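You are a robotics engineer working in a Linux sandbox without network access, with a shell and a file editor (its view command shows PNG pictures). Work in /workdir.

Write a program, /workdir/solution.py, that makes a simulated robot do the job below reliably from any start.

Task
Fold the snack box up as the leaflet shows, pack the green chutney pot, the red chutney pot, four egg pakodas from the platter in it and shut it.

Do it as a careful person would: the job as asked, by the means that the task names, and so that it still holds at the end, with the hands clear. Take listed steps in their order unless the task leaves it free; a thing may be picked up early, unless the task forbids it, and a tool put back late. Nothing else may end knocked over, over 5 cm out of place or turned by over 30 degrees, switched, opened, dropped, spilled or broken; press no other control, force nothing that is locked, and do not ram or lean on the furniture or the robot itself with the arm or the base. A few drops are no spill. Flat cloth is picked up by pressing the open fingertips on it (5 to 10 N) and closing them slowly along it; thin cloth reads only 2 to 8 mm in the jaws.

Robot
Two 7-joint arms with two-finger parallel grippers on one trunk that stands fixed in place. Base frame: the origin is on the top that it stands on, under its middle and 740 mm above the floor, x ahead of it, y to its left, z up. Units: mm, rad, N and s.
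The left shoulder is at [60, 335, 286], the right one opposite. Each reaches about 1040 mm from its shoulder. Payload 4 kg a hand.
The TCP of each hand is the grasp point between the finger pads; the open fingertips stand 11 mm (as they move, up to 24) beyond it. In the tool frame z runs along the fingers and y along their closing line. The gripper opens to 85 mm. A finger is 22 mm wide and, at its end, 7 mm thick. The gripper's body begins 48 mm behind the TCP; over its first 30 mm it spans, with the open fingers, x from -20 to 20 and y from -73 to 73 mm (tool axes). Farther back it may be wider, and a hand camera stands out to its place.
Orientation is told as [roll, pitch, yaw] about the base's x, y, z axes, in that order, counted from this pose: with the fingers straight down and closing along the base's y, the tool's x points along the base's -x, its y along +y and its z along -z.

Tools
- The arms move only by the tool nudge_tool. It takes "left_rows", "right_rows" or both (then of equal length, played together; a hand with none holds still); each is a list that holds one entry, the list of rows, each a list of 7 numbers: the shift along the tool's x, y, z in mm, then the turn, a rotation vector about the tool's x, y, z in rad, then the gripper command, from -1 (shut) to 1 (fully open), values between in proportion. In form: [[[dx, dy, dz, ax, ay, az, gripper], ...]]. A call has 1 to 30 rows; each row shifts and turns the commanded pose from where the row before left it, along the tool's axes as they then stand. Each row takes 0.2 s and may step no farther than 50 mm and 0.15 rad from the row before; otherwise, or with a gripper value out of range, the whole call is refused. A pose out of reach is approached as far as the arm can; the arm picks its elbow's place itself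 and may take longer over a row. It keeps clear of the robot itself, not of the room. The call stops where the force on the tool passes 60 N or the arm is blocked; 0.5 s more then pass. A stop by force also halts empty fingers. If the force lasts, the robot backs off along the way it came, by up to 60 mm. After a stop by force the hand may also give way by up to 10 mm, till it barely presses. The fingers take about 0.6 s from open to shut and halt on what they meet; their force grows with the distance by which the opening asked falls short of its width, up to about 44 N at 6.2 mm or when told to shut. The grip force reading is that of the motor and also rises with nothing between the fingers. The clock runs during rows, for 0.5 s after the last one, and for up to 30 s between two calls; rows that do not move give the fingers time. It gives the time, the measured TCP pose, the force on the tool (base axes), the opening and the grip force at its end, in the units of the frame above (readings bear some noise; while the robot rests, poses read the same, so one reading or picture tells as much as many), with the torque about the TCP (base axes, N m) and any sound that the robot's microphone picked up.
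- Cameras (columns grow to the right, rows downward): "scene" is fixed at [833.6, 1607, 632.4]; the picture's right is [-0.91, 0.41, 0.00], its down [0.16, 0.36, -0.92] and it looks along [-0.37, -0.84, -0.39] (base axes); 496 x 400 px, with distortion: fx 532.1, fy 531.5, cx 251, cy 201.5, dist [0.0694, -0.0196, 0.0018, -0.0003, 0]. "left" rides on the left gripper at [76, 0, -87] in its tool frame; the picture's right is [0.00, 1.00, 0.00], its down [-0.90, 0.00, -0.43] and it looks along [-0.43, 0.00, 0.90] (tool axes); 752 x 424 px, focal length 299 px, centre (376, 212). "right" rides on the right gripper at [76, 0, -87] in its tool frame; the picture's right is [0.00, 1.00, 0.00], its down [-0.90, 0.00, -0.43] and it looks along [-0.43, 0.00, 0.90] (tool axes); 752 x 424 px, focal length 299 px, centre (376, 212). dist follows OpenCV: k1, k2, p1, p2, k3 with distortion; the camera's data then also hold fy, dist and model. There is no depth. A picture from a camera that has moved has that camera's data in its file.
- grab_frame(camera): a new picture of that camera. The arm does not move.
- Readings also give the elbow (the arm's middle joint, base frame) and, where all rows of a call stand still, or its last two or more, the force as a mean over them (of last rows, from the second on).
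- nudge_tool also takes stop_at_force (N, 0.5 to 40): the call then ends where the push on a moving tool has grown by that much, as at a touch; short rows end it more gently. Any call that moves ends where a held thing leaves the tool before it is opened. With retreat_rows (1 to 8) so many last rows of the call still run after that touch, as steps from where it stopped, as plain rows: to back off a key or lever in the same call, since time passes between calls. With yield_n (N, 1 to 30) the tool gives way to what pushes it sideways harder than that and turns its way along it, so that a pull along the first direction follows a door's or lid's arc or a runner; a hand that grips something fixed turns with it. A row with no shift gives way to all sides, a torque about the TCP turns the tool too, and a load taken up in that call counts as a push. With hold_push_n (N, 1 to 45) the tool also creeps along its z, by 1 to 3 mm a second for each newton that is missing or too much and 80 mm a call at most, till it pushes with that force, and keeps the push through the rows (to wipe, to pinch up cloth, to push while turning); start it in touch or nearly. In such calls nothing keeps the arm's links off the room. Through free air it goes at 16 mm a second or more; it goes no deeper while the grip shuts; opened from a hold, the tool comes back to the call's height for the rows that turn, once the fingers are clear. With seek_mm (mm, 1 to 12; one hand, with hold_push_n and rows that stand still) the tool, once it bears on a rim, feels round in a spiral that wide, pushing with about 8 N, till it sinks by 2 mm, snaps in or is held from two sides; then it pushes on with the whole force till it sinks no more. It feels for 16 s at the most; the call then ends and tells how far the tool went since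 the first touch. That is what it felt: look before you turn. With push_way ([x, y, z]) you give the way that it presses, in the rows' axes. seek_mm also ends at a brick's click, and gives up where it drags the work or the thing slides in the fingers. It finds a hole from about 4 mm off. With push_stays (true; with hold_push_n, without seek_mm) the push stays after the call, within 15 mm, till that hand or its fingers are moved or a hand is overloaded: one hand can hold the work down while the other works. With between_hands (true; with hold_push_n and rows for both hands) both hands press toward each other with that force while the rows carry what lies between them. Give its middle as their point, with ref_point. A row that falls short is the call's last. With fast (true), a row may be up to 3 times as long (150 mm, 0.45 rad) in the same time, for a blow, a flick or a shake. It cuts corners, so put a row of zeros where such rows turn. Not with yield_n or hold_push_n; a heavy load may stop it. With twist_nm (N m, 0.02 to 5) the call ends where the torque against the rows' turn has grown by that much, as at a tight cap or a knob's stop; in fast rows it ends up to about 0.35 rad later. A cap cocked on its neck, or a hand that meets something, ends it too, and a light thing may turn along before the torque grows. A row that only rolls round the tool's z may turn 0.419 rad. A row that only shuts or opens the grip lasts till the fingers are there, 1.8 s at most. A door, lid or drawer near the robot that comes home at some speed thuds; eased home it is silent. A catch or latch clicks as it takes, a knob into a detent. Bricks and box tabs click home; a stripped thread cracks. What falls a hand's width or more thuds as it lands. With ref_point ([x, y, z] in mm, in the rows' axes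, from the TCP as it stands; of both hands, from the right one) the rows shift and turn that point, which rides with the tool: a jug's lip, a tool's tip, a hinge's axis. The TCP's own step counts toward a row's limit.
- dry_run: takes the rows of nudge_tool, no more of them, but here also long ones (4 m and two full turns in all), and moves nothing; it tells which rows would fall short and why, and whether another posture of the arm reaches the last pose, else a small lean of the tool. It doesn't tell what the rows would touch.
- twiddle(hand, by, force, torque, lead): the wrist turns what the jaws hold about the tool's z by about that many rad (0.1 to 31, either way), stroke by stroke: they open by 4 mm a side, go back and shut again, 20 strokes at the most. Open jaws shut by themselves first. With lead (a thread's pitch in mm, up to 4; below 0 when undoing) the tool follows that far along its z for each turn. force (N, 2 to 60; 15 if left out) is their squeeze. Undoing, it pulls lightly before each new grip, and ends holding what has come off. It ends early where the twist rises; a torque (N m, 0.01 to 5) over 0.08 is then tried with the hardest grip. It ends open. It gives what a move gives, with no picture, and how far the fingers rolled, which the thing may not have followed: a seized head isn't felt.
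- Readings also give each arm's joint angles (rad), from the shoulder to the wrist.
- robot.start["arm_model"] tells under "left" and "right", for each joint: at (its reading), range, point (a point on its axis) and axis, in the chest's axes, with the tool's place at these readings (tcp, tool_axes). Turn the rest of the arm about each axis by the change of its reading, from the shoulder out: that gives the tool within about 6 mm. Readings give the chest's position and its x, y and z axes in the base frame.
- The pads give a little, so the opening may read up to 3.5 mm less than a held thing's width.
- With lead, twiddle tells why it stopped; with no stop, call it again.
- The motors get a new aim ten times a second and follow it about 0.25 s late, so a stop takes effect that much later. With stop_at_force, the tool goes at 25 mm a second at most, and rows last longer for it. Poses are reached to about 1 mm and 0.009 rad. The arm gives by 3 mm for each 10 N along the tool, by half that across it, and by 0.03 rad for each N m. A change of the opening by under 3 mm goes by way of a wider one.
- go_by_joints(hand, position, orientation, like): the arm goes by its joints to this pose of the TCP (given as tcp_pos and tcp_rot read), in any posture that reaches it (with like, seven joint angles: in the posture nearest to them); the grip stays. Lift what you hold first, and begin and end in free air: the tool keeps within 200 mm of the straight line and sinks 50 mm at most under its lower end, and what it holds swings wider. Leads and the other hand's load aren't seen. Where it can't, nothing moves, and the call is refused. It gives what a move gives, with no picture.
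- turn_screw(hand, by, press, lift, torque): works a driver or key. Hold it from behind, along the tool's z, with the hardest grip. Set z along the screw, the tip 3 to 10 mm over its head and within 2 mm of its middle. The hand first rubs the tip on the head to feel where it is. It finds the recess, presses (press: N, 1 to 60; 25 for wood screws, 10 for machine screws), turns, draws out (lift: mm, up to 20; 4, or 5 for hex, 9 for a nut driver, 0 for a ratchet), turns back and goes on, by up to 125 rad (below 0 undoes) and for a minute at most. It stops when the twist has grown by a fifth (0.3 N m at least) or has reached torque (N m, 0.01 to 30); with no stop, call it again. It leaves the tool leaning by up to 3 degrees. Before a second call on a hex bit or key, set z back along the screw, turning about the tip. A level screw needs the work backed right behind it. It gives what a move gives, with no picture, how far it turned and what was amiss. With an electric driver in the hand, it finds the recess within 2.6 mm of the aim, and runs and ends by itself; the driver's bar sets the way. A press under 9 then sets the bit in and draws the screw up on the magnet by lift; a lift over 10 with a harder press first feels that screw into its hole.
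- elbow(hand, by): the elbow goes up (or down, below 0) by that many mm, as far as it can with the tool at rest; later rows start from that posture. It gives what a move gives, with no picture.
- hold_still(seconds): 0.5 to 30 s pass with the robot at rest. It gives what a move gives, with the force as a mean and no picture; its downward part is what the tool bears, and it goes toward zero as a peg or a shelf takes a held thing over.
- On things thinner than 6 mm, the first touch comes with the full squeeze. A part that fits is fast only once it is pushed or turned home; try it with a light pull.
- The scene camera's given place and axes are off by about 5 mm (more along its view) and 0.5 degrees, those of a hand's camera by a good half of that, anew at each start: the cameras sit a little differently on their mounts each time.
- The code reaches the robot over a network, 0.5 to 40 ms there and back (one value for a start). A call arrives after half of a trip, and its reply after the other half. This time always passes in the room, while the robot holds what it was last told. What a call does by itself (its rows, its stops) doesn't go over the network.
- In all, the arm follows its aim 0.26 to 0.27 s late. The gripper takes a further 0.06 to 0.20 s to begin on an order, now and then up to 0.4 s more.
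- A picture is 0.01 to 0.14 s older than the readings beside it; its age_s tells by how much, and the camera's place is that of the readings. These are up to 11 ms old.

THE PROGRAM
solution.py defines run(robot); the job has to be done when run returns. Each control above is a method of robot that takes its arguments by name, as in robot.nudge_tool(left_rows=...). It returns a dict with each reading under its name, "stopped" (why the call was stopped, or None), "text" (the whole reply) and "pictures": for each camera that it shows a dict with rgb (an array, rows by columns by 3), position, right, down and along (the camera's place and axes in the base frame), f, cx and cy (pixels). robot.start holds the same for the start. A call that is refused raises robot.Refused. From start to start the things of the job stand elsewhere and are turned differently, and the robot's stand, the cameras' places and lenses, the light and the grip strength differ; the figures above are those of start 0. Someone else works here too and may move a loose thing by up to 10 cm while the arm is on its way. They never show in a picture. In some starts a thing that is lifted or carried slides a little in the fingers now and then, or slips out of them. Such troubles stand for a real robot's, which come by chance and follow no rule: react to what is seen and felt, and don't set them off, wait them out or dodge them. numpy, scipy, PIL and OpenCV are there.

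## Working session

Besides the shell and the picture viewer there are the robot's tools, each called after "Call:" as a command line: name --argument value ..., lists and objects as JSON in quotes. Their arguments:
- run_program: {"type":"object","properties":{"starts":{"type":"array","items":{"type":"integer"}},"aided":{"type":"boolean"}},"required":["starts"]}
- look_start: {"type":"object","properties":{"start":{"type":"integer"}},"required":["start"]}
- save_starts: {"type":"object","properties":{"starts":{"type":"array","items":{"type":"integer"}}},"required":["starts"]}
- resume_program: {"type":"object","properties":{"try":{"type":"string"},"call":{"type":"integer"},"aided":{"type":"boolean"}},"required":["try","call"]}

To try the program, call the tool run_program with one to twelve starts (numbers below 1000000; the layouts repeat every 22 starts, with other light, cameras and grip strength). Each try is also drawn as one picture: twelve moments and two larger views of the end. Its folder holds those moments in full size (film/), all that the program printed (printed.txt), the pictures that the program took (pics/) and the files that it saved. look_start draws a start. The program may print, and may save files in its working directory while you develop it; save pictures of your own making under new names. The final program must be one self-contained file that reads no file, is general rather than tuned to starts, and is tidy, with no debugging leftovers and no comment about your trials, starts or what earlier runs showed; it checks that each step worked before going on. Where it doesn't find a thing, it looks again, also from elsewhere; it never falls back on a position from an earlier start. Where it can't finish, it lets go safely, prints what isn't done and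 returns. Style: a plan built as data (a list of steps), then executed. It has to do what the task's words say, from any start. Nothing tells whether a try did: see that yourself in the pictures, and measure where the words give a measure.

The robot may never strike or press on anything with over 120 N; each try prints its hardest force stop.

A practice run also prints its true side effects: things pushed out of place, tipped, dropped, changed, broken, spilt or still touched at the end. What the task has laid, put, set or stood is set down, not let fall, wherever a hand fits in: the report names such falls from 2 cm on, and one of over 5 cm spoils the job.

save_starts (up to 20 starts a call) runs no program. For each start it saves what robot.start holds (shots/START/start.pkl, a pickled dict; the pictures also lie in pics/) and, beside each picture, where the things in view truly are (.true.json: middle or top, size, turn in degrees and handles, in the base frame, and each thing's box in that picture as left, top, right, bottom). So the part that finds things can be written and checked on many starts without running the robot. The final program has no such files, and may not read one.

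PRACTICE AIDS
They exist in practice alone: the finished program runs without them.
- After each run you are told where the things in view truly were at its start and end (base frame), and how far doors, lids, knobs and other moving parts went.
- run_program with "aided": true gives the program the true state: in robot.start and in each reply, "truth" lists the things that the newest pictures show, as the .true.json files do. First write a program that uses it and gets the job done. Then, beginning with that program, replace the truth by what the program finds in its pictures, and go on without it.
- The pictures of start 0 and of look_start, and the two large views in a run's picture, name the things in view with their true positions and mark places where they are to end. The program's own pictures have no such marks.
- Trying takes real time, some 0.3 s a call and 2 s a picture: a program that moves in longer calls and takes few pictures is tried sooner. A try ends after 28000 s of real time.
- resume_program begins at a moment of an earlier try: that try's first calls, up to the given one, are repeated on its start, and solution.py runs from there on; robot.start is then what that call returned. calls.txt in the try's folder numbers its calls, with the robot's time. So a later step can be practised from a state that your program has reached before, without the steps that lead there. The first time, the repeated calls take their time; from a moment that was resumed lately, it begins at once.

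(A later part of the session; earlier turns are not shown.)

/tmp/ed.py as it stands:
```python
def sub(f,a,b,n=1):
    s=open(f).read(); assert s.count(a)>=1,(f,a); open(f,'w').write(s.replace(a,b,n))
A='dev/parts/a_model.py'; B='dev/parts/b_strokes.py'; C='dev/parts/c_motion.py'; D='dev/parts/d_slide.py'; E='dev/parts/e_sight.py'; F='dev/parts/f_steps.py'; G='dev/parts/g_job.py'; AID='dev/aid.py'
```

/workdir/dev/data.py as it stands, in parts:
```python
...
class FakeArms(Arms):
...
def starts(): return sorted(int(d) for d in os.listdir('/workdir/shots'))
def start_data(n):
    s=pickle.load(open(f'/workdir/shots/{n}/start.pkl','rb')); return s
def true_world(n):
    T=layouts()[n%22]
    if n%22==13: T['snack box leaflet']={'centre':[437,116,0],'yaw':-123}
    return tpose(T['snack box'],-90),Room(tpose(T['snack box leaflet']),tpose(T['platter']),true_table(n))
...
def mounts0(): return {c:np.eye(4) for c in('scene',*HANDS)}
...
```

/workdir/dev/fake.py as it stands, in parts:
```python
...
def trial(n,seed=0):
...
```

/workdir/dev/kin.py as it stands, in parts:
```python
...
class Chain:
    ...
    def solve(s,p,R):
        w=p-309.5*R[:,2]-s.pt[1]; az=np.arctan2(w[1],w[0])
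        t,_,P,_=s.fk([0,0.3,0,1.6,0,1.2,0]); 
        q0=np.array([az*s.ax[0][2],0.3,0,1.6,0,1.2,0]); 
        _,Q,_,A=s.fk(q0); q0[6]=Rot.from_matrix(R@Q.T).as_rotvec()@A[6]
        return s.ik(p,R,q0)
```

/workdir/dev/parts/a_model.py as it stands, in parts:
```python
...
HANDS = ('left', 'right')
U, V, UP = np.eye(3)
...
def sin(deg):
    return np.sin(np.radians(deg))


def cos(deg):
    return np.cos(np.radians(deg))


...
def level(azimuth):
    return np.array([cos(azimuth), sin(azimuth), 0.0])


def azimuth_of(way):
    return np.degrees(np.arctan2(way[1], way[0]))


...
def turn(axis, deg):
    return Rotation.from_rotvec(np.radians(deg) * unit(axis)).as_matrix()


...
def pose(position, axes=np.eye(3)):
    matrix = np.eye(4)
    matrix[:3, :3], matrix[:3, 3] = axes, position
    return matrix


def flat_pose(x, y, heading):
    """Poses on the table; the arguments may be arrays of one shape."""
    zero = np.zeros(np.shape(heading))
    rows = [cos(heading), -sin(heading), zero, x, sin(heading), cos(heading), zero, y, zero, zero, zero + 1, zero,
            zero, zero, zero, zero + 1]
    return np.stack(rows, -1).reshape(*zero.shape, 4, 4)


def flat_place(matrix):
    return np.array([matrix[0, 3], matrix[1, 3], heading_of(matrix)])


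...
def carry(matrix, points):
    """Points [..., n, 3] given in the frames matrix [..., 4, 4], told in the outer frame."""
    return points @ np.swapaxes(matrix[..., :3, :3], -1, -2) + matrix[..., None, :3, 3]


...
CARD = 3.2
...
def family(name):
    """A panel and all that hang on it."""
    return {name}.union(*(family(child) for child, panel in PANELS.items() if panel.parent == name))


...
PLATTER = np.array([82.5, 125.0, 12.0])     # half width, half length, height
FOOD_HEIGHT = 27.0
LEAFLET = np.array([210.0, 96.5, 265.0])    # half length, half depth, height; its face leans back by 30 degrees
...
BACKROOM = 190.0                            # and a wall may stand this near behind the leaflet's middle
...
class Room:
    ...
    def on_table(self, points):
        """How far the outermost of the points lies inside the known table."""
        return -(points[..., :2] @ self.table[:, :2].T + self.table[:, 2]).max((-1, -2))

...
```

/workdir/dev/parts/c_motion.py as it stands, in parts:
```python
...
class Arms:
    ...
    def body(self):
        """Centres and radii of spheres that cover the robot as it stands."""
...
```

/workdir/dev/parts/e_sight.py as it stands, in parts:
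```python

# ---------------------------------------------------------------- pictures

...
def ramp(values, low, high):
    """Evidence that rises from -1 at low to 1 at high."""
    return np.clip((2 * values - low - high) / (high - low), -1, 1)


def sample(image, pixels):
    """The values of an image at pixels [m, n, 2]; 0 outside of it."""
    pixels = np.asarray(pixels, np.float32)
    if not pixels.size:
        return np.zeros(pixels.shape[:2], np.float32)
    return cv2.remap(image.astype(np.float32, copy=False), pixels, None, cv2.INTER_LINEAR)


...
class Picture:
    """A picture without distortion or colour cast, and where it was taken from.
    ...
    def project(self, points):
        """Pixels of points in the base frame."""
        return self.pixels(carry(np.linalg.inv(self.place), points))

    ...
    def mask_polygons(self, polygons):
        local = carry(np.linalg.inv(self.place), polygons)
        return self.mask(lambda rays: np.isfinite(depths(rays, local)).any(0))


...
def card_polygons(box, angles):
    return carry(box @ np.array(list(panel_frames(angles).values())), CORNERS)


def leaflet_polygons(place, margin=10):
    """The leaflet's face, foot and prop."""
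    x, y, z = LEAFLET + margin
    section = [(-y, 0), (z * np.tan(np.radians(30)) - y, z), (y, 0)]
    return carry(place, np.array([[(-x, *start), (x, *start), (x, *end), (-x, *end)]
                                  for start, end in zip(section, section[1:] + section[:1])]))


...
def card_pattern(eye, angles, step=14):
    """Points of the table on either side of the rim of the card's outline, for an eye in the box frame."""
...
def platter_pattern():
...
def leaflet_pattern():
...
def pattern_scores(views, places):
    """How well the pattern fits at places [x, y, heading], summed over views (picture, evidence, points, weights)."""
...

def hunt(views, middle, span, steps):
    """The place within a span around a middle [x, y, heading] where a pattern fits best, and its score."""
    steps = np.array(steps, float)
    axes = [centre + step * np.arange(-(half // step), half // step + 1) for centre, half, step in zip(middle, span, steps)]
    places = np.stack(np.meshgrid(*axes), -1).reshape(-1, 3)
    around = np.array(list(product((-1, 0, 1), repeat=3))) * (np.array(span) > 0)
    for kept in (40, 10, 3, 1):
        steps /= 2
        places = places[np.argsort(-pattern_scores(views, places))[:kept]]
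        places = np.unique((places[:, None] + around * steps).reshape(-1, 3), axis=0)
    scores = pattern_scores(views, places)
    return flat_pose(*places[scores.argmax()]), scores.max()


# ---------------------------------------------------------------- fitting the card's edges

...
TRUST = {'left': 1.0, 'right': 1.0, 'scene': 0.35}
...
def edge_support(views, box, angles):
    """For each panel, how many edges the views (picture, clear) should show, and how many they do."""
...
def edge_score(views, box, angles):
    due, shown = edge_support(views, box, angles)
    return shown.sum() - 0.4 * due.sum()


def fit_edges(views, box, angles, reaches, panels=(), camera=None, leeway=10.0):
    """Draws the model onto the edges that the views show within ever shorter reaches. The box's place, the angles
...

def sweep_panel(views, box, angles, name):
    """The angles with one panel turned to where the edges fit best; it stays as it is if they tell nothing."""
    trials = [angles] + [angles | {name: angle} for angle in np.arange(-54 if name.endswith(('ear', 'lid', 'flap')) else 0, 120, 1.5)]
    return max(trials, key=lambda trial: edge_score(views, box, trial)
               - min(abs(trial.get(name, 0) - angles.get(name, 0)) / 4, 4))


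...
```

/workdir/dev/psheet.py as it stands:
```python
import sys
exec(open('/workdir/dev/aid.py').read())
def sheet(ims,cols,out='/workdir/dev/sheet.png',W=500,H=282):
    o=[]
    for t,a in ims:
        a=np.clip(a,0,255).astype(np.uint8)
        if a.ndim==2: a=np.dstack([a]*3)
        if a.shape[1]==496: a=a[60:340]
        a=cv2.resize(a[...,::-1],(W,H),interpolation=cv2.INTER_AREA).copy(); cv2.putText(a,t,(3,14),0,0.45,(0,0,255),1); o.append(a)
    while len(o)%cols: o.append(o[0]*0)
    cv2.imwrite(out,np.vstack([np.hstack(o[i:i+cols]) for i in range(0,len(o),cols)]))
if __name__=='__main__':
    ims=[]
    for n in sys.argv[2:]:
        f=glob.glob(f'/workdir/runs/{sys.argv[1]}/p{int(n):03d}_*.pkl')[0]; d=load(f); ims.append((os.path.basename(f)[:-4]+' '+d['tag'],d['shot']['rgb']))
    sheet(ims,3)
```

```bash
cd /workdir; python - <<'E'
E_='/workdir/dev/parts/e_sight.py'
s=open(E_).read()
s=s[:s.index("def sweep_panel")]+'''def swept_angles(angles, name):
    low = -54 if name.endswith(('ear', 'lid', 'flap')) else 0
    return [angles | {name: angle} for angle in np.arange(low, 120, 1.5)]


def sweep_panel(views, box, angles, name):
    """The angles with one panel turned to where the edges fit best; it stays as it is if they tell nothing."""
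    return max([angles, *swept_angles(angles, name)], key=lambda trial: edge_score(views, box, trial)
               - min(abs(trial.get(name, 0) - angles.get(name, 0)) / 4, 4))


def well_seen(views, box, angles, least):
    due, shown = edge_support(views, box, angles)
    return shown.sum() > max(0.62 * due.sum(), least)


# ---------------------------------------------------------------- finding the things of the job

ANYWHERE = (0, 0, 0), (900, 900, 180), (24, 24, 8)
NEARBY = (130, 130, 24), (16, 16, 6)
TABLE_THICKNESS = 30.0


def white_evidence(picture):
    return ramp(picture.tone, -0.85, -0.25)


def platter_evidence(picture):
    return np.minimum(ramp(picture.light + 3 * picture.yellow, -0.3, 0.1), ramp(picture.red, 0.04, 0.12))


def card_views(pictures, room):
    return [(picture, picture.clear & ~picture.mask_polygons(leaflet_polygons(room.leaflet))) for picture in pictures]


def room_views(pictures, box, angles):
    """What it takes to find the leaflet, and the platter."""
    clears = [picture.clear & ~picture.mask_polygons(card_polygons(box, angles)) for picture in pictures]
    return {name: [(picture, evidence(picture) * clear, *pattern) for picture, clear in zip(pictures, clears)]
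            for name, evidence, pattern in (('leaflet', white_evidence, leaflet_pattern()),
                                            ('platter', platter_evidence, platter_pattern()))}


def find_table(pictures, box, leaflet):
    """The rectangle that takes in the most wood and the least of anything else, as four half planes."""
    spots = np.stack(np.meshgrid(*[np.arange(-1200.0, 1201, 12)] * 2, [0]), -1).reshape(-1, 3) + box[:3, 3]
    votes = np.full(len(spots), -0.03)
    for picture in pictures:
        clear = picture.clear & ~picture.mask_polygons(leaflet_polygons(leaflet)) & ~picture.mask_polygons(card_polygons(box, {}))
        wood = np.minimum(ramp(picture.red, 0.04, 0.12), ramp(picture.light, -0.1, -0.3)) * clear
        top, bottom = sample(wood, np.swapaxes(picture.project(np.array([spots, spots - TABLE_THICKNESS * UP])), 0, 1)[None].reshape(-1, 201, 2)).reshape(-1, 2).T
        votes += TRUST[picture.camera] * np.minimum(top, np.where(bottom < 0, bottom, 1))
    best = (-np.inf, None)
    for heading in np.arange(0, 90, 1.5):
        ways = np.array([level(heading + 90 * quarter) for quarter in range(4)])
        cells, limits = np.maximum((spots - box[:3, 3]) @ ways.T // 12, 0).astype(int), np.full(4, 12)
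        for side in list(range(4)) * 3:
            limits[side] = cells.max()
            within = (cells <= limits).all(1)
            gains = np.cumsum(np.bincount(cells[within, side], votes[within]))
            limits[side] = gains.argmax()
        if gains.max() > best[0]:
            best = gains.max(), np.column_stack([ways[:, :2], -12 * limits - ways @ box[:3, 3]])
    return best[1]


def survey(pictures):
    """The flat blank's place and the room around it, or None."""
    pattern = card_pattern(2000 * UP, {})
    box, fit = hunt([(picture, white_evidence(picture) * picture.clear, *pattern) for picture in pictures], *ANYWHERE)
    (leaflet, leaflet_fit), (platter, platter_fit) = (hunt(views, *ANYWHERE) for views in room_views(pictures, box, {}).values())
    print(f'{fit:.2f} {leaflet_fit:.2f} {platter_fit:.2f}', end=' ')
    return box, Room(leaflet, platter, find_table(pictures, box, leaflet))


def place_box(views, box, angles, panels=()):
    """The box's place, if it stands near where it did and is folded much like this."""
    rough = box
    for _ in range(2):
        patterns = [(picture, white_evidence(picture) * clear,
                     *card_pattern((np.linalg.inv(rough) @ picture.place)[:3, 3], angles)) for picture, clear in views]
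        rough = hunt(patterns, flat_place(rough), *NEARBY)[0]
    states = [fit_edges(views, start, angles, (14, 8, 4, 3), panels) for start in (box, rough)]
    return max(states, key=lambda state: edge_score(views, *state))
'''
open(E_,'w').write(s)
E
cat > /tmp/t5.py <<'E'
exec(open('/workdir/dev/data.py').read())
np.set_printoptions(precision=0)
def err(a,b,sym=360):
    d=flat_place(a)-flat_place(b); d[2]=(d[2]+sym/2)%sym-sym/2; return f'{np.hypot(*d[:2]):.0f}/{d[2]:.0f}'
S=starts()[int(sys.argv[1])::int(sys.argv[2])] if len(sys.argv)==3 else [int(x) for x in sys.argv[1:]]
ims=[]
for n in S:
    s=start_data(n); box,room=true_world(n); M=mounts0(); body=FakeArms(s).body(); t=time.time()
    P=[Picture(c,s['pictures'][c],M,body) for c in('scene',*HANDS)]
    print(n,end=': '); b,r=survey(P)
    dt=[min((abs(azimuth_of(turn(UP,-azimuth_of(w))[:2,:2]@x[:2])),(x[2]+x[:2]@box[:2,3])-(w[2]+w[:2]@box[:2,3])) for x in r.table) for w in room.table]
    print(err(b,box),err(r.leaflet,room.leaflet),err(r.platter,room.platter,180),np.array([d[0] for d in dt[:1]]+[d[1] for d in dt]),f'{time.time()-t:.0f}s')
    im=s['pictures']['scene']['rgb'].copy(); p=P[0]
    def line(Q,c):
        Q=np.linspace(Q,np.roll(Q,-1,0),30).transpose(1,0,2).reshape(-1,3)
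        for x in p.project(Q): cv2.circle(im,tuple(x.astype(int)),1,c,-1)
    for Q in card_polygons(b,{})[[3,5,6,7,11]]: line(Q,(255,0,0))
    line(leaflet_polygons(r.leaflet,0)[0],(0,0,255)); line(carry(r.platter,PLATTER*[[-1,-1,1],[1,-1,1],[1,1,1],[-1,1,1]]),(0,255,0))
    line(np.array([[*np.linalg.solve(r.table[[i,i-1],:2],-r.table[[i,i-1],2]),0] for i in range(4)]),(255,255,0))
    cv2.putText(im,str(n),(3,14),0,0.5,(255,0,0),2); cv2.imwrite(f'/tmp/sv{n}.png',cv2.resize(im[...,::-1],(397,320),interpolation=cv2.INTER_AREA))
E
cat > /tmp/mont.py <<'E'
import sys,cv2,numpy as np
o=[cv2.imread(f'/tmp/sv{n}.png') for n in sys.argv[1:]]
while len(o)%4: o.append(o[0]*0)
cv2.imwrite('/workdir/dev/sheet.png',np.vstack([np.hstack(o[i:i+4]) for i in range(0,len(o),4)]))
E
OMP_NUM_THREADS=1 python /tmp/t5.py 0 2 > /tmp/o1 & OMP_NUM_THREADS=1 python /tmp/t5.py 1 2 >/tmp/o2; wait; cat /tmp/o1 /tmp/o2 | sort -n
```

```text
0: 0.65 0.95 0.88 21/1 9/0 21/2 [  0. -33.   8. -36. 264.] 9s
1: 0.52 0.52 0.70 571/6 35/0 7/-0 [ 14. -27.  51.  21.  11.] 9s
2: 0.92 1.01 1.48 8/2 13/0 2/0 [  0. -27.  14. -21. 105.] 9s
3: 0.84 0.65 1.32 12/-1 6/-179 10/0 [   0.    9.  -34.    4. -184.] 9s
4: 1.10 1.51 1.08 6/-2 2/0 4/-0 [  0. -20.   2.  -7. 291.] 9s
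5: 0.84 0.74 1.25 16/2 10/-2 6/0 [   2.  -16.   15.  -28. -272.] 10s
6: 0.84 0.87 1.31 3/0 9/0 11/-0 [   0.   15. -196.   18.  -42.] 10s
7: 0.70 0.71 1.13 12/0 7/-180 9/-0 [  0.  21. -34.  14.  82.] 9s
8: 0.96 0.80 1.47 5/-2 4/-3 5/-0 [  0.  13. -38.   2.  22.] 10s
9: 0.68 0.67 0.73 374/-18 17/2 10/2 [   0.  -16.   -4.   -6. -170.] 10s
10: 0.86 0.95 1.32 3/0 8/-2 16/0 [  2.   3. -40.  15. -99.] 10s
11: 0.80 0.76 1.25 14/0 19/0 1/0 [   0.  -37.   12.  -53. -391.] 10s
12: 0.89 0.95 1.07 7/0 16/-2 3/0 [   2.   21.  -22.   14. -290.] 10s
13: 0.80 0.70 1.35 9/-1 1/-0 5/0 [  0. -29.  16. -44.  56.] 9s
14: 1.03 0.97 1.28 2/1 3/0 4/-2 [   0.  -20.    7.  -42. -534.] 10s
15: 0.57 0.62 0.74 4/2 734/166 8/-0 [  2.  19. 340.   9. -33.] 10s
16: 0.95 0.96 1.09 24/-0 15/0 16/0 [   0.    6.  -31.    9. -525.] 10s
17: 0.56 0.62 0.88 7/0 26/180 7/0 [  0.  14. -27.   7.  41.] 10s
18: 0.77 1.00 1.22 11/-0 9/0 3/-0 [  0. -34.   9. -42. 282.] 10s
19: 0.81 0.65 1.41 10/-0 17/-180 12/-0 [   0.   20.  -33.    5. -593.] 10s
20: 0.99 0.94 1.10 0/0 4/0 5/-0 [   0.  -37.   12.  -42. -162.] 9s
21: 1.07 1.00 1.24 11/2 8/-3 10/-2 [   0.   25.  -26.   17. -305.] 9s
22: 1.03 0.92 1.48 10/-0 8/0 4/1 [   0.  -29.   16.  -34. -206.] 9s
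23: 0.89 1.01 0.62 8/1 723/177 40/-4 [  0.  -8. 380.   5. 243.] 9s
24: 0.94 0.68 1.19 1/0 10/0 8/-0 [   2.  -22.   21.  -32. -256.] 10s
27: 0.88 0.69 1.41 5/0 729/90 2/0 [   0.  -27.   14.  -45. -255.] 10s
28: 0.90 0.66 1.50 10/2 4/179 5/-0 [  2.  17. -30.   5.  -5.] 10s
29: 0.89 0.92 1.45 2/0 6/-1 6/0 [   0.   22.  -35.   14. -290.] 10s
31: 0.54 0.73 0.65 805/80 22/2 16/1 [   2.  -21.   37. -146.  234.] 9s
33: 0.77 1.02 1.60 8/2 21/-0 7/1 [  0. -32.  19. -36. 264.] 9s
35: 1.00 0.79 1.44 2/1 15/-1 8/0 [   0.  -37.   12.  -41. -547.] 9s
36: 0.94 0.93 1.22 12/0 10/-1 4/0 [   0.  -32.    7.  -45. -111.] 9s
42: 0.85 0.84 1.16 21/0 8/-2 5/-0 [   2.  -40.   15.  -27. -405.] 9s
43: 0.84 0.79 1.15 10/-1 8/0 1/-0 [   0.   22.  -47.   -1. -143.] 9s
44: 1.09 0.88 1.10 23/0 16/0 14/2 [   5.  -17.  196.  -46. -470.] 9s
45: 0.79 0.66 0.77 1/1 24/0 6/-1 [   0.    2.   10.   14. -294.] 9s
49: 0.96 0.89 1.65 5/0 6/-2 4/0 [   0.  -26.   13.  -42. -222.] 9s
50: 0.83 0.99 1.51 4/-2 3/0 3/0 [  0.  17. -30.  -0.  60.] 9s
51: 1.05 1.06 0.79 4/0 1/0 5/0 [  2.  31. -32.  13.  59.] 9s
55: 0.78 0.67 1.21 14/-0 425/16 6/0 [   0.  -30.  353.  -42. -234.] 9s
57: 0.91 0.87 1.21 5/0 9/-0 5/-1 [  0. -37.  12. -31. -65.] 9s
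58: 0.78 0.66 1.06 26/1 22/2 5/0 [   0.  -21.    8.  -42. -102.] 9s
64: 1.01 1.06 1.43 4/-0 6/-2 2/0 [   0.  -41.   16.  -44. -220.] 9s
65: 1.04 0.97 1.79 7/0 10/0 3/0 [   0.   20.  -33.    5. -557.] 9s
66: 1.06 0.93 1.17 12/-1 8/-2 6/0 [   0.  -35.   22.  -45. -495.] 9s
67: 0.48 0.53 0.59 154/-178 758/178 16/-0 [   2.   10.  -22.   11. -279.] 9s
```

```bash
cd /workdir; python /tmp/mont.py 1 9 15 23 27 31 55 67 3 17 44 6
```

```text
(no output)
```

View /workdir/dev/sheet.png

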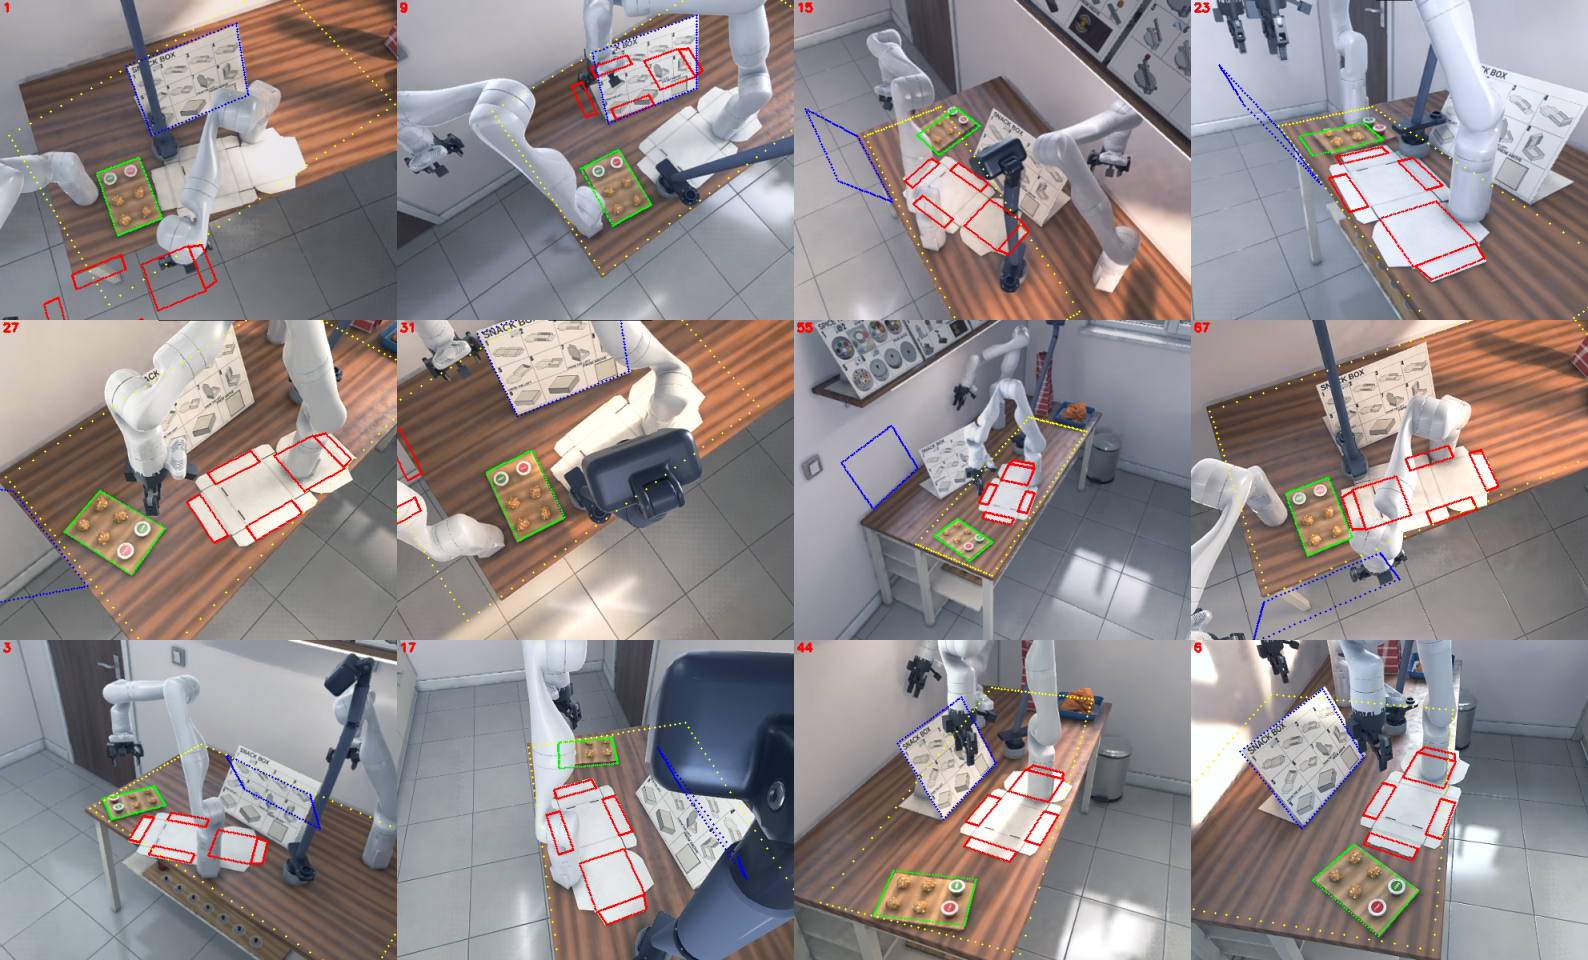

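```bash
cd /workdir; python - <<'E'
exec(open('/tmp/ed.py').read())
E_='/workdir/dev/parts/e_sight.py'
s=open(E_).read()
a=s.index("def hunt("); b=s.index("# ---------------------------------------------------------------- fitting the card")
s=s[:a]+'''def hunt(views, middle, span, steps, allowed=None):
    """The place within a span around a middle [x, y, heading] where a pattern fits best, and its score. A test may
    tell which poses are allowed."""
    steps = np.array(steps, float)
    axes = [centre + step * np.arange(-(half // step), half // step + 1) for centre, half, step in zip(middle, span, steps)]
    places = np.stack(np.meshgrid(*axes), -1).reshape(-1, 3)
    if allowed:
        places = np.vstack([middle, places[allowed(flat_pose(*places.T))]])
    for kept in (60, 15, 4, 1):
        steps /= 2
        places = places[np.argsort(-pattern_scores(views, places))[:kept]]
        places = np.unique((places[:, None] + steps * list(product((-1, 0, 1), repeat=3))).reshape(-1, 3), axis=0)
    scores = pattern_scores(views, places)
    return flat_pose(*places[scores.argmax()]), scores.max()


'''+s[b:]
s=s[:s.index("# ---------------------------------------------------------------- finding the things of the job")]+'''# ---------------------------------------------------------------- finding the things of the job

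ANYWHERE = (0, 0, 0), (900, 900, 180), (24, 24, 8)
NEARBY = (130, 130, 24), (16, 16, 6)
TABLE_THICKNESS = 30.0
LOCKED_PANELS = family('front wall') | {'left front ear', 'right front ear'}


def white_evidence(picture):
    return ramp(picture.tone, -0.85, -0.25)


def wood_evidence(picture):
    return np.minimum(ramp(picture.red, 0.04, 0.12), ramp(picture.light, -0.1, -0.3))


def platter_evidence(picture):
    return np.minimum(ramp(picture.light + 3 * picture.yellow, -0.3, 0.1), ramp(picture.red, 0.04, 0.12))


def food_evidence(picture):
    red, yellow = picture.red, picture.yellow
    return {'green': ramp(red, -0.05, -0.15), 'red': ramp(red - 1.5 * yellow, 0.1, 0.25),
            'pakoda': np.minimum(ramp(red + yellow, 0.44, 0.58), ramp(red - yellow, 0.2, 0.1))}


def clear_views(pictures, *solids):
    """Each picture with the pixels that neither the robot nor some solids, given as polygons, take up."""
    return [(picture, np.logical_and.reduce([picture.clear, *(~picture.mask_polygons(solid) for solid in solids)]))
            for picture in pictures]


def pattern_views(views, evidence, pattern):
    return [(picture, np.float32(evidence(picture) * clear), *pattern) for picture, clear in views]


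def room_patterns(views):
    return {'leaflet': pattern_views(views, white_evidence, leaflet_pattern()),
            'platter': pattern_views(views, platter_evidence, platter_pattern())}


def find_table(views, middle):
    """The rectangle round a point that takes in the most wood and the least of anything else, as half planes. Wood
    seen over the table's rim alone is its side."""
    grid = np.stack(np.meshgrid(*[np.arange(-1200.0, 1201, 12)] * 2, [0]), -1)[:, :, 0]
    votes = np.full(grid.shape[:2], -0.03)
    for picture, clear in views:
        top, bottom = (sample(wood_evidence(picture) * clear, picture.project(grid + middle - depth * UP))
                       for depth in (0, TABLE_THICKNESS))
        votes += TRUST[picture.camera] * np.where(bottom < 0, np.minimum(top, bottom), top)
    best = (-np.inf, None)
    for heading in np.arange(0, 90, 1.5):
        ways = np.array([level(heading + 90 * quarter) for quarter in range(4)])
        cells, limits = np.maximum(grid @ ways.T // 12, 0).astype(int), np.full(4, 14)
        for side in list(range(4)) * 3:
            limits[side] = cells.max()
            within = (cells <= limits).all(-1)
            gains = np.cumsum(np.bincount(cells[within, side], votes[within]))
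            limits[side] = gains.argmax()
        if gains.max() > best[0]:
            best = gains.max(), np.column_stack([ways[:, :2], -12 * limits - ways @ middle])
    return best[1]


def find_room(pictures, box, leaflet):
    """The room round the flat blank, with the leaflet near a given place; None if it is not well seen."""
    patterns = room_patterns(clear_views(pictures, card_polygons(box, {})))
    leaflet, leaflet_fit = hunt(patterns['leaflet'], flat_place(leaflet), *NEARBY)
    platter, platter_fit = hunt(patterns['platter'], *ANYWHERE)
    table = find_table(clear_views(pictures, card_polygons(box, {}), leaflet_polygons(leaflet)), box[:3, 3])
    wall = [*leaflet[:2, 1], -leaflet[:3, 1] @ leaflet[:3, 3] - BACKROOM]
    return Room(leaflet, platter, np.vstack([table, wall])) if min(leaflet_fit, platter_fit) > 0.3 else None


def survey(pictures):
    """The flat blank's place and the room round it, or None. The first picture is of the whole scene."""
    views = clear_views(pictures)
    platter = hunt(room_patterns(views)['platter'], *ANYWHERE)[0]
    room = Room(None, platter, find_table(views[:1], platter[:3, 3] / 2))

    def readable(places):
        reader = carry(np.linalg.inv(places), pictures[0].place[None, :3, 3])[:, 0]
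        facing = (reader[:, 1] + LEAFLET[1]) * cos(30) < reader[:, 2] * sin(30)
        return facing & (room.on_table(carry(places, LEAFLET * [[-1, -1, 0], [1, -1, 0]])) > 30)

    leaflet = hunt(room_patterns(views)['leaflet'], *ANYWHERE, readable)[0]
    blank = pattern_views(clear_views(pictures, leaflet_polygons(leaflet)), white_evidence, card_pattern(2000 * UP, {}))
    box, fit = hunt(blank, *ANYWHERE, lambda places: room.on_table(places[:, None, :3, 3]) > 60)
    room = find_room(pictures, box, leaflet)
    return (box, room) if room and fit > 0.3 else None


def track_room(picture, room, box, angles):
    """The room with the leaflet or the platter at a new place, if one of them has plainly been moved."""
    for name, views in room_patterns(clear_views([picture], card_polygons(box, angles))).items():
        before = flat_place(getattr(room, name))
        place, fit = hunt(views, before, *NEARBY)
        if fit > max(hunt(views, before, (8, 8, 2), (4, 4, 1))[1] + 0.15, 0.6):
            room = replace(room, **{name: place})
    return room


def place_box(views, box, angles, panels=()):
    """The box's place and angles, if it stands near where it did and is folded much like this."""
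    rough = box
    for _ in range(2):
        patterns = [pattern_views([view], white_evidence,
                                  card_pattern((np.linalg.inv(rough) @ view[0].place)[:3, 3], angles))[0] for view in views]
        rough = hunt(patterns, flat_place(rough), *NEARBY)[0]
    states = [fit_edges(views, start, angles, (14, 8, 4, 3), panels) for start in (box, rough)]
    return max(states, key=lambda state: edge_score(views, *state))


def find_box(pictures, room, box, guesses, panels):
    """The box's place and angles, from guesses that may be far off for some panels. None if the box is not well
    seen, or if the first of these panels might as well stand otherwise."""
    views, states = clear_views(pictures, leaflet_polygons(room.leaflet)), []
    for angles in guesses:
        place, angles = place_box(views, box, angles, panels[:1])
        for name in panels:
            angles = sweep_panel(views, place, angles, name)
        loose = [name for name, angle in angles.items() if angle and not (name in LOCKED_PANELS and locked(angles))]
        states.append(fit_edges(views, place, angles, (8, 5, 3, 3), loose))
    place, angles = max(states, key=lambda state: edge_score(views, *state))
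    margin = np.inf
    for name in panels[:1]:
        rivals = states + [(place, trial) for trial in swept_angles(angles, name)[::2]]
        margin = edge_score(views, place, angles) - max(edge_score(views, *rival) for rival in rivals
                                                        if abs(rival[1].get(name, 0) - angles.get(name, 0)) > 20)
    find_box.margin = margin
    return (place, angles) if margin > 2 and well_seen(views, place, angles, 35) else None


def locked(angles):
    return angles.get('front wall', 0) > 80


def track_box(pictures, room, box, angles):
    """The box's place, if pictures from close by show it hardly moved; else None."""
    views = clear_views(pictures, leaflet_polygons(room.leaflet))
    place = fit_edges(views, box, angles, (8, 4, 3), leeway=1.5)[0]
    return place if well_seen(views, place, angles, 12) else None


def calibrate(pictures, room, box, leeway):
    """Fits a camera's mount, and the blank's place with some leeway, to its pictures; gives that place or None."""
    views, camera, mounts = clear_views(pictures, leaflet_polygons(room.leaflet)), pictures[0].camera, pictures[0].mounts
    mounts[camera] = np.eye(4)
    place = fit_edges(views, box, {}, (14, 8, 4, 3, 3), camera=camera, leeway=leeway)[0]
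    if all(well_seen([view], place, {}, 5) for view in views):
        return place
    mounts[camera] = np.eye(4)
    return None


def find_food(picture, room, box, middle, span):
    """The kinds and the feet of the pieces of food that show within a span around a point, the nearest first."""
    axis = np.arange(-span, span + 1, 1.5)
    feet = np.stack(np.meshgrid(axis + middle[0], axis + middle[1], [0.0]), -1)[:, :, 0]
    for place, size in ((box, np.array([88, 85, CARD])), (room.platter, PLATTER + [4, 4, 0])):
        feet[(abs(carry(np.linalg.inv(place), feet)[..., :2]) < size[:2]).all(-1), 2] = size[2]
    radii = 1.5 * np.hypot(*np.mgrid[-20:21, -20:21])

    def mean(evidence, height, inner, outer):
        band = np.float32((inner <= radii) & (radii < outer))
        return cv2.filter2D(sample(evidence, picture.project(feet + height * UP)), -1, band / band.sum())

    pieces = []
    for kind, evidence in food_evidence(picture).items():
        if kind == 'pakoda':
            scores = (mean(evidence, 14, 0, 19) - mean(evidence, 14, 21, 28)) / 2
        else:
            scores = (mean(evidence, FOOD_HEIGHT, 0, 16) + mean(white_evidence(picture), FOOD_HEIGHT, 18, 22)) / 2
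        peaks = (scores == ndimage.maximum_filter(scores, 31)) & (scores > 0.3)
        pieces += [(kind, foot, score) for foot, score in zip(feet[peaks], scores[peaks])]
    return sorted(pieces, key=lambda piece: np.linalg.norm(piece[1] - middle))


class Eyes:
    """Takes pictures; knows how each camera sits on its mount."""

    def __init__(self, robot, arms):
        self.robot, self.arms = robot, arms
        self.mounts = {camera: np.eye(4) for camera in ('scene', *HANDS)}

    def first(self, camera):
        return Picture(camera, self.robot.start['pictures'][camera], self.mounts, self.arms.body())

    def take(self, camera):
        return Picture(camera, self.robot.grab_frame(camera=camera)['pictures'][camera], self.mounts, self.arms.body())
'''
open(E_,'w').write(s)
E
sed -i 's/print(n,end=.: .); b,r=survey(P)/print(n,end=": "); x=survey(P)\n    if x is None: print("none"); continue\n    b,r=x/; s/for x in r.table) for w/for x in r.table[:4]) for w/; s/r.table\[\[i,i-1\]/r.table[:4][[i,i-1]/g' /tmp/t5.py
OMP_NUM_THREADS=1 python /tmp/t5.py 0 2 > /tmp/o1 & OMP_NUM_THREADS=1 python /tmp/t5.py 1 2 >/tmp/o2; wait; cat /tmp/o1 /tmp/o2 | sort -n | tr -s ' '
```

```text
0: 215/-94 285/-91 21/2 [ 0. -31. 18. -44. 548.] 6s
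1: 10/0 37/0 7/-0 [ 0. 6. -6. 4. -248.] 7s
2: 205/-102 221/-100 2/0 [ 3. -55. 30. -40. 652.] 6s
3: 178/-180 85/63 10/-0 [ 0. 22. -35. 6. -198.] 6s
4: none
5: 109/96 241/-99 6/0 [ 2. -39. 26. -34. 706.] 6s
6: 410/173 190/-6 11/-0 [ 11. 276. -133. 86. -158.] 6s
7: 92/80 200/-104 9/-0 [ 0. 16. -41. 12. 84.] 6s
8: 120/108 251/-88 5/-0 [ 2. 25. -26. 1. 23.] 6s
9: none
10: 183/180 22/18 16/0 [ 0. 17. -30. 11. -107.] 6s
11: 148/-179 35/129 1/0 [ 0. -32. 19. -51. -393.] 6s
12: 207/-104 264/-90 3/0 [ 0. 14. -27. 5. 607.] 6s
13: 195/-129 45/12 5/0 [ 2. -26. 25. -38. 62.] 6s
14: 2/1 4/-0 4/-2 [ 0. -20. 7. -42. -534.] 7s
15: none
16: 24/-0 15/0 16/0 [ 0. 6. -31. 9. -525.] 7s
17: none
18: none
19: 10/-0 24/2 12/-0 [ 0. 20. -33. 5. -593.] 8s
20: none
21: 252/-82 31/-2 10/-0 [ 2. 23. -24. 15. -291.] 6s
22: 227/-94 292/-90 4/1 [ 0. -33. 20. -41. -199.] 6s
23: none
24: 4/1 303/-178 8/-0 [ 2. -24. 23. -35. -253.] 7s
27: 319/13 356/-101 2/0 [ 0. -26. 13. -44. -256.] 6s
28: none
29: 88/84 195/-100 6/0 [ 0. 17. -30. 8. -284.] 6s
31: none
33: 379/6 330/-154 5/2 [ 2. -42. 29. -39. 567.] 6s
35: 2/1 15/-1 8/0 [ 0. -37. 12. -41. -547.] 7s
36: none
42: none
43: none
44: 106/78 261/-103 14/2 [ 0. -37. 240. -54. 726.] 6s
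45: 1/1 25/0 6/-1 [ 0. 2. 10. 14. -294.] 7s
49: 14/4 129/-91 4/0 [ 0. -28. 15. -42. -222.] 6s
50: 233/-82 189/-82 3/0 [ 2. 28. -29. 2. 130.] 6s
51: 168/-90 269/-90 5/0 [ 2. 22. -23. 15. 165.] 6s
55: 427/-30 498/-118 6/0 [ 0. -32. 7. -33. -231.] 6s
57: 192/-130 40/15 5/-1 [ 0. -28. 15. -41. -79.] 6s
58: 142/180 30/10 5/0 [ 0. -32. 19. -42. -102.] 6s
64: 205/-104 183/-101 2/0 [ 0. -36. 11. -53. -223.] 5s
65: 179/-134 15/0 3/0 [ 0. 29. -30. 4. -556.] 5s
66: 211/-98 349/-95 6/0 [ 0. -34. 21. -49. 385.] 5s
67: 154/-178 30/3 16/-0 [ 0. 2. -26. -1. -279.] 6s
```

```bash
cd /workdir; python - <<'E'
exec(open('/tmp/ed.py').read())
E_='/workdir/dev/parts/e_sight.py'
s=open(E_).read()
a=s.index("    leaflet = hunt(room_patterns(views)['leaflet'], *ANYWHERE, readable)[0]"); b=s.index("def track_room")
s=s[:a]+'''    options, solids = [], []
    for _ in range(2):      # the leaflet may pass for the blank, so the second best gets a try too
        blank = pattern_views(clear_views(pictures, *solids), white_evidence, card_pattern(2000 * UP, {}))
        box, fit = hunt(blank, *ANYWHERE, lambda places: room.on_table(places[:, None, :3, 3]) > 60)
        solids = [card_polygons(box, {})]
        leaflet, leaflet_fit = hunt(room_patterns(clear_views(pictures, *solids))['leaflet'], *ANYWHERE, readable)
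        options.append((fit + leaflet_fit, box, leaflet))
    fit, box, leaflet = max(options, key=lambda option: option[0])
    room = find_room(pictures, box, leaflet)
    return (box, room) if room and fit > 0.8 else None


'''+s[b:]
open(E_,'w').write(s)
E
OMP_NUM_THREADS=1 python /tmp/t5.py 0 2 > /tmp/o1 & OMP_NUM_THREADS=1 python /tmp/t5.py 1 2 >/tmp/o2; wait; cat /tmp/o1 /tmp/o2 | sort -n | tr -s ' ' | sed 's/\[.*\]//' | tr '\n' '|'
```

```text
0: 67/85 263/-97 21/2  6s|1: 10/0 37/0 7/-0  7s|2: 362/0 433/-146 3/0  5s|3: 181/176 99/68 10/-0  6s|4: 298/24 551/139 7/1  5s|5: 101/93 222/-100 6/0  6s|6: 500/92 458/-147 11/-0  5s|7: 84/83 206/-102 9/-0  6s|8: 105/100 214/-94 5/-0  5s|9: none|10: 181/178 10/15 16/0  5s|11: 145/-178 35/129 1/0  6s|12: 13/2 254/-93 3/0  5s|13: none|14: 2/1 4/-0 4/-2  7s|15: 4/2 29/-1 8/-0  7s|16: 24/-0 15/0 16/0  7s|17: none|18: none|19: 10/-0 24/2 12/-0  7s|20: none|21: 248/-85 31/-1 10/-1  5s|22: 88/86 282/-96 4/1  5s|23: none|24: 1/0 9/1 8/-0  7s|27: 96/92 273/-131 2/0  6s|28: none|29: 85/84 193/-100 6/0  6s|31: none|33: 376/7 330/-154 7/0  5s|35: 2/1 15/-1 8/0  8s|36: 157/-179 77/30 4/0  6s|42: none|43: none|44: 60/-2 140/-92 14/2  6s|45: 1/1 25/0 6/-1  7s|49: 11/-0 207/-104 4/0  6s|50: 433/-4 13/0 3/-0  6s|51: 7/0 108/-93 5/0  6s|55: 9/0 18/6 6/0  6s|57: none|58: 142/180 27/9 5/0  6s|64: 223/-92 585/54 2/0  6s|65: none|66: 88/88 770/94 6/0  6s|67: 154/-178 30/3 16/-0  7s|
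```

```bash
cd /workdir; cat > /tmp/t6.py <<'E'
exec(open('/workdir/dev/data.py').read())
np.set_printoptions(precision=0)
for n in [0,2,3,4,9,13,17,23]:
    s=start_data(n); box,room=true_world(n); M=mounts0(); body=FakeArms(s).body()
    P=[Picture(c,s['pictures'][c],M,body) for c in('scene',*HANDS)]; v=clear_views(P)
    for seed in (room.platter[:3,3]/2,room.platter[:3,3]):
        r=Room(None,None,find_table(v[:1],seed)); print(n,r.on_table(box[None,None,:3,3]),r.on_table(carry(room.leaflet,LEAFLET*[[-1,-1,0],[1,-1,0]])),end=' | ')
    print()
E
python /tmp/t6.py
```

```text
0 [1.] -316.0479546820977 | 0 [-164.] -411.5610559253691 | 
2 [-56.] -261.95960703974737 | 2 [-195.] -412.25728748820575 | 
3 [-112.] -195.21574238648293 | 3 [144.] -6.976893789674207 | 
4 [-151.] -454.1647420634157 | 4 [-146.] -448.87405948346003 | 
9 [-184.] -398.90993686071636 | 9 [-156.] -380.1097599320265 | 
13 [-133.] -190.4477220889621 | 13 [-168.] -488.87205668232093 | 
17 [-56.] -277.91773610806933 | 17 [-34.] -380.9436331892849 | 
23 [-210.] -504.17425149430795 | 23 [-276.] -584.6454254089966 | 
```

```bash
cd /workdir; python - <<'E'
exec(open('/tmp/ed.py').read())
E_='/workdir/dev/parts/e_sight.py'
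sub(E_,'''def find_table(views, middle):
    """The rectangle round a point that takes in the most wood and the least of anything else, as half planes. Wood
    seen over the table's rim alone is its side."""''','''def find_table(views, middle, against):
    """The rectangle round a point that takes in the most wood, as half planes; anything else counts so much against
    it. Wood that does not go on down to the table's underside is its rim, seen from outside."""''')
sub(E_,"TRUST[picture.camera] * np.where(bottom < 0, np.minimum(top, bottom), top)","TRUST[picture.camera] * np.maximum(np.where(bottom < 0, np.minimum(top, bottom), top), -against)")
sub(E_,"np.full(4, 14)","np.full(4, 30)")
sub(E_,"np.full(grid.shape[:2], -0.03)","np.full(grid.shape[:2], -0.02)")
sub(E_,"leaflet_polygons(leaflet)), box[:3, 3])","leaflet_polygons(leaflet)), box[:3, 3], 1.0)")
sub(E_,"find_table(views[:1], platter[:3, 3] / 2))","find_table(views[:1], platter[:3, 3] / 2, 0.15))")
E
sed -i 's/find_table(v\[:1\],seed)/find_table(v[:1],seed,.15)/' /tmp/t6.py; python /tmp/t6.py
OMP_NUM_THREADS=1 python /tmp/t5.py 0 2 > /tmp/o1 & OMP_NUM_THREADS=1 python /tmp/t5.py 1 2 >/tmp/o2; wait; cat /tmp/o1 /tmp/o2 | sort -n | tr -s ' ' | sed 's/\[.*\]//' | tr '\n' '|'
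```

```text
0 [152.] 339.4018611255551 | 0 [149.] 336.26151117055826 | 
2 [216.] 331.5838876717337 | 2 [190.] 374.9730631493063 | 
3 [218.] 374.02126889881606 | 3 [223.] 368.3677672981661 | 
4 [241.] 223.46907246257797 | 4 [225.] 226.4853692387672 | 
9 [202.] 298.28698983956355 | 9 [185.] 297.318197721435 | 
13 [153.] 307.22159970361975 | 13 [149.] 298.6946877690385 | 
17 [-38.] -201.35978665672047 | 17 [68.] -214.6506556571609 | 
23 [152.] 116.98171265374393 | 23 [149.] 108.14984254261446 | 
0: 21/1 9/0 21/2  9s|1: 10/0 37/0 7/-0  8s|2: 8/2 13/0 2/0  8s|3: 12/-1 16/1 10/0  7s|4: 6/-2 2/0 4/-0  6s|5: 16/2 10/-2 6/0  7s|6: 3/0 12/2 11/-0  6s|7: 12/0 24/-0 9/-0  8s|8: 5/-2 110/-92 5/-0  5s|9: 9/-2 13/0 10/2  7s|10: 3/0 7/-2 16/0  7s|11: 14/0 19/0 1/0  8s|12: 7/0 15/-1 3/0  7s|13: 9/-1 1/-0 5/0  7s|14: 2/1 4/-0 4/-2  8s|15: 4/2 29/-1 8/-0  7s|16: 24/-0 15/0 16/0  8s|17: none|18: 365/-10 27/1 3/-0  6s|19: 10/-0 24/2 12/-0  8s|20: 0/0 4/0 5/-0  7s|21: 11/2 9/-3 10/-2  8s|22: 10/-0 4/0 4/1  8s|23: 8/1 14/-2 40/-4  6s|24: 1/0 9/1 8/-0  7s|27: 5/0 17/-1 2/0  8s|28: 10/2 10/3 5/-0  7s|29: 2/0 6/-1 6/0  8s|31: 387/-17 17/2 16/1  7s|33: 8/2 22/-1 7/1  8s|35: 2/1 15/-1 8/0  8s|36: 12/0 10/-1 4/0  7s|42: 21/0 9/-1 5/-0  8s|43: 10/-1 8/0 1/-0  7s|44: 23/0 16/-0 14/2  8s|45: 1/1 25/0 6/-1  7s|49: 5/0 3/-3 4/0  8s|50: 4/-2 121/-85 3/0  5s|51: 4/0 109/-93 5/0  6s|55: 14/-0 8/-1 6/0  7s|57: 5/0 8/-0 5/-1  7s|58: 26/1 22/2 5/0  7s|64: 4/-0 6/-2 2/0  8s|65: 7/0 10/0 3/0  8s|66: 12/-1 8/-1 6/0  8s|67: 154/-178 30/3 16/-0  8s|
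```

```bash
cd /workdir; python - <<'E'
exec(open('/tmp/ed.py').read())
E_='/workdir/dev/parts/e_sight.py'
s=open(E_).read()
a=s.index("def find_table("); b=s.index("    best = (-np.inf, None)")
s=s[:a]+'''def wood_votes(views, middle):
    """Points of the table's plane round a middle, and how much speaks for wood there. Wood that does not go on down
    to the table's underside is its rim, seen from outside."""
    grid = np.stack(np.meshgrid(*[np.arange(-1200.0, 1201, 12)] * 2, [0]), -1)[:, :, 0]
    votes = np.full(grid.shape[:2], -0.03)
    for picture, clear in views:
        top, bottom = (sample(wood_evidence(picture) * clear, picture.project(grid + middle - depth * UP))
                       for depth in (0, TABLE_THICKNESS))
        votes += TRUST[picture.camera] * np.where(bottom < 0, np.minimum(top, bottom), top)
    return grid, votes


def find_table(views, middle):
    """The rectangle round a point that takes in the most wood and the least of anything else, as half planes."""
    grid, votes = wood_votes(views, middle)
'''+s[b:]
a=s.index("def survey("); b=s.index("def track_room")
s=s[:a]+'''def survey(pictures):
    """The flat blank's place and the room round it, or None."""
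    grid, votes = wood_votes(clear_views(pictures), 0)
    wood = grid[ndimage.binary_opening(votes > 0.1, iterations=4), :2]
    if not len(wood):
        return None
    table = Room(None, None, ConvexHull(wood).equations)

    def on_wood(places):
        return table.on_table(places[:, None, :3, 3]) > 50

    def readable(places):
        reader = carry(np.linalg.inv(places), box[None, :3, 3])[:, 0]
        return (reader[:, 1] < -LEAFLET[1] - 80) & on_wood(places @ pose(-LEAFLET[1] * V))

    options, solids = [], []
    for _ in range(2):      # the leaflet may pass for the blank, so the second best gets a try too
        blank = pattern_views(clear_views(pictures, *solids), white_evidence, card_pattern(2000 * UP, {}))
        box, fit = hunt(blank, *ANYWHERE, on_wood)
        solids = [card_polygons(box, {})]
        leaflet, leaflet_fit = hunt(room_patterns(clear_views(pictures, *solids))['leaflet'], *ANYWHERE, readable)
        options.append((fit + leaflet_fit, box, leaflet))
    fit, box, leaflet = max(options, key=lambda option: option[0])
    room = find_room(pictures, box, leaflet)
    return (box, room) if room and fit > 0.8 else None


'''+s[b:]
open(E_,'w').write(s)
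sub(E_,"leaflet_polygons(leaflet)), box[:3, 3], 1.0)","leaflet_polygons(leaflet)), box[:3, 3])")
E
OMP_NUM_THREADS=1 python /tmp/t5.py 0 2 > /tmp/o1 & OMP_NUM_THREADS=1 python /tmp/t5.py 1 2 >/tmp/o2; wait; cat /tmp/o1 /tmp/o2 | sort -n | tr -s ' ' | sed 's/\[.*\]//' | tr '\n' '|'
```

```text
0: 21/1 9/0 21/2  6s|1: 10/0 37/0 7/-0  5s|2: 8/2 13/0 2/0  5s|3: 12/-1 16/1 10/0  5s|4: 6/-2 2/0 4/-0  4s|5: 16/2 10/-2 6/0  6s|6: 100/0 8/0 16/0  4s|7: 12/0 24/-0 9/-0  5s|8: 1/-2 0/-2 5/-0  4s|9: 9/-2 13/0 10/2  4s|10: 3/0 7/-2 16/0  5s|11: 14/0 19/0 1/0  5s|12: 7/0 15/-1 3/0  5s|13: 9/-1 1/-0 5/0  5s|14: 2/1 4/-0 4/-2  5s|15: 4/2 29/-1 8/-0  5s|16: 24/-0 15/0 16/0  5s|17: 7/0 10/0 7/0  4s|18: 11/-0 15/0 3/-0  4s|19: 10/-0 24/2 12/-0  6s|20: 0/0 4/0 5/-0  5s|21: 11/2 9/-3 10/-2  6s|22: 10/-0 4/0 4/1  6s|23: 8/1 779/177 40/-4  4s|24: 1/0 9/1 8/-0  5s|27: 5/0 17/-1 2/0  5s|28: 10/2 10/3 5/-0  5s|29: 2/0 6/-1 6/0  5s|31: 387/-17 511/15 16/1  5s|33: 8/2 22/-1 7/1  5s|35: 2/1 15/-1 8/0  6s|36: 12/0 10/-1 4/0  5s|42: 21/0 9/-1 5/-0  6s|43: 10/-1 8/0 1/-0  5s|44: 23/0 16/-0 14/2  6s|45: 1/1 25/0 6/-1  5s|49: 5/0 3/-3 4/0  7s|50: 4/-2 3/0 3/0  6s|51: 4/0 2/0 5/0  4s|55: 14/-0 8/-1 6/0  6s|57: 5/0 8/-0 5/-1  5s|58: 26/1 22/2 5/0  5s|64: 4/-0 6/-2 2/0  5s|65: 7/0 10/0 3/0  6s|66: 12/-1 8/-1 6/0  6s|67: 154/-178 30/3 16/-0  6s|
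```

```bash
cd /workdir; python - <<'E'
exec(open('/tmp/ed.py').read())
E_='/workdir/dev/parts/e_sight.py'
sub(E_,"table.on_table(places[:, None, :3, 3]) > 50","table.on_table(places[:, None, :3, 3]) > 10")
sub(E_,"& on_wood(places @ pose(-LEAFLET[1] * V))","& on_wood(places)")
E
cat > /tmp/t6.py <<'E'
exec(open('/workdir/dev/data.py').read())
for n in [31,67,17,3,15,4,9,23]:
    s=start_data(n); M=mounts0(); body=FakeArms(s).body()
    p=Picture('scene',s['pictures']['scene'],M,body); im=s['pictures']['scene']['rgb'].copy(); im[~p.clear]=im[~p.clear]*[1,.5,.5]+[0,0,0]; im[~p.clear,0]|=128
    cv2.imwrite(f'/tmp/sv{n}.png',cv2.resize(im[...,::-1],(397,320),interpolation=cv2.INTER_AREA)); print(n,p.place[:3,3])
E
python /tmp/t6.py; python /tmp/mont.py 31 67 17 3 15 4 9 23; python /tmp/t5.py 6 23 31 67
```

```text
31 [-158.5   66.4 1174.1]
67 [ 675.6 -139.  1461.5]
17 [-233.3   33.2  935.3]
3 [-1092.5   454.1  1221.4]
15 [-628.8  -81.7 1529.8]
4 [-173.5  231.5 1083.7]
9 [-131.7  410.2 1176.7]
23 [569.3 828.8 543.3]
6: 17/-1 8/0 11/-0 [   2.   25. -194.   24.  -60.] 5s
23: 8/1 14/-2 40/-4 [  0.  -8. 248.   5. 255.] 4s
31: 387/-17 511/15 16/1 [  9.  57. 103. -70. -46.] 5s
67: 154/-178 30/3 16/-0 [   0.    2.  -26.   -1. -279.] 6s
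```

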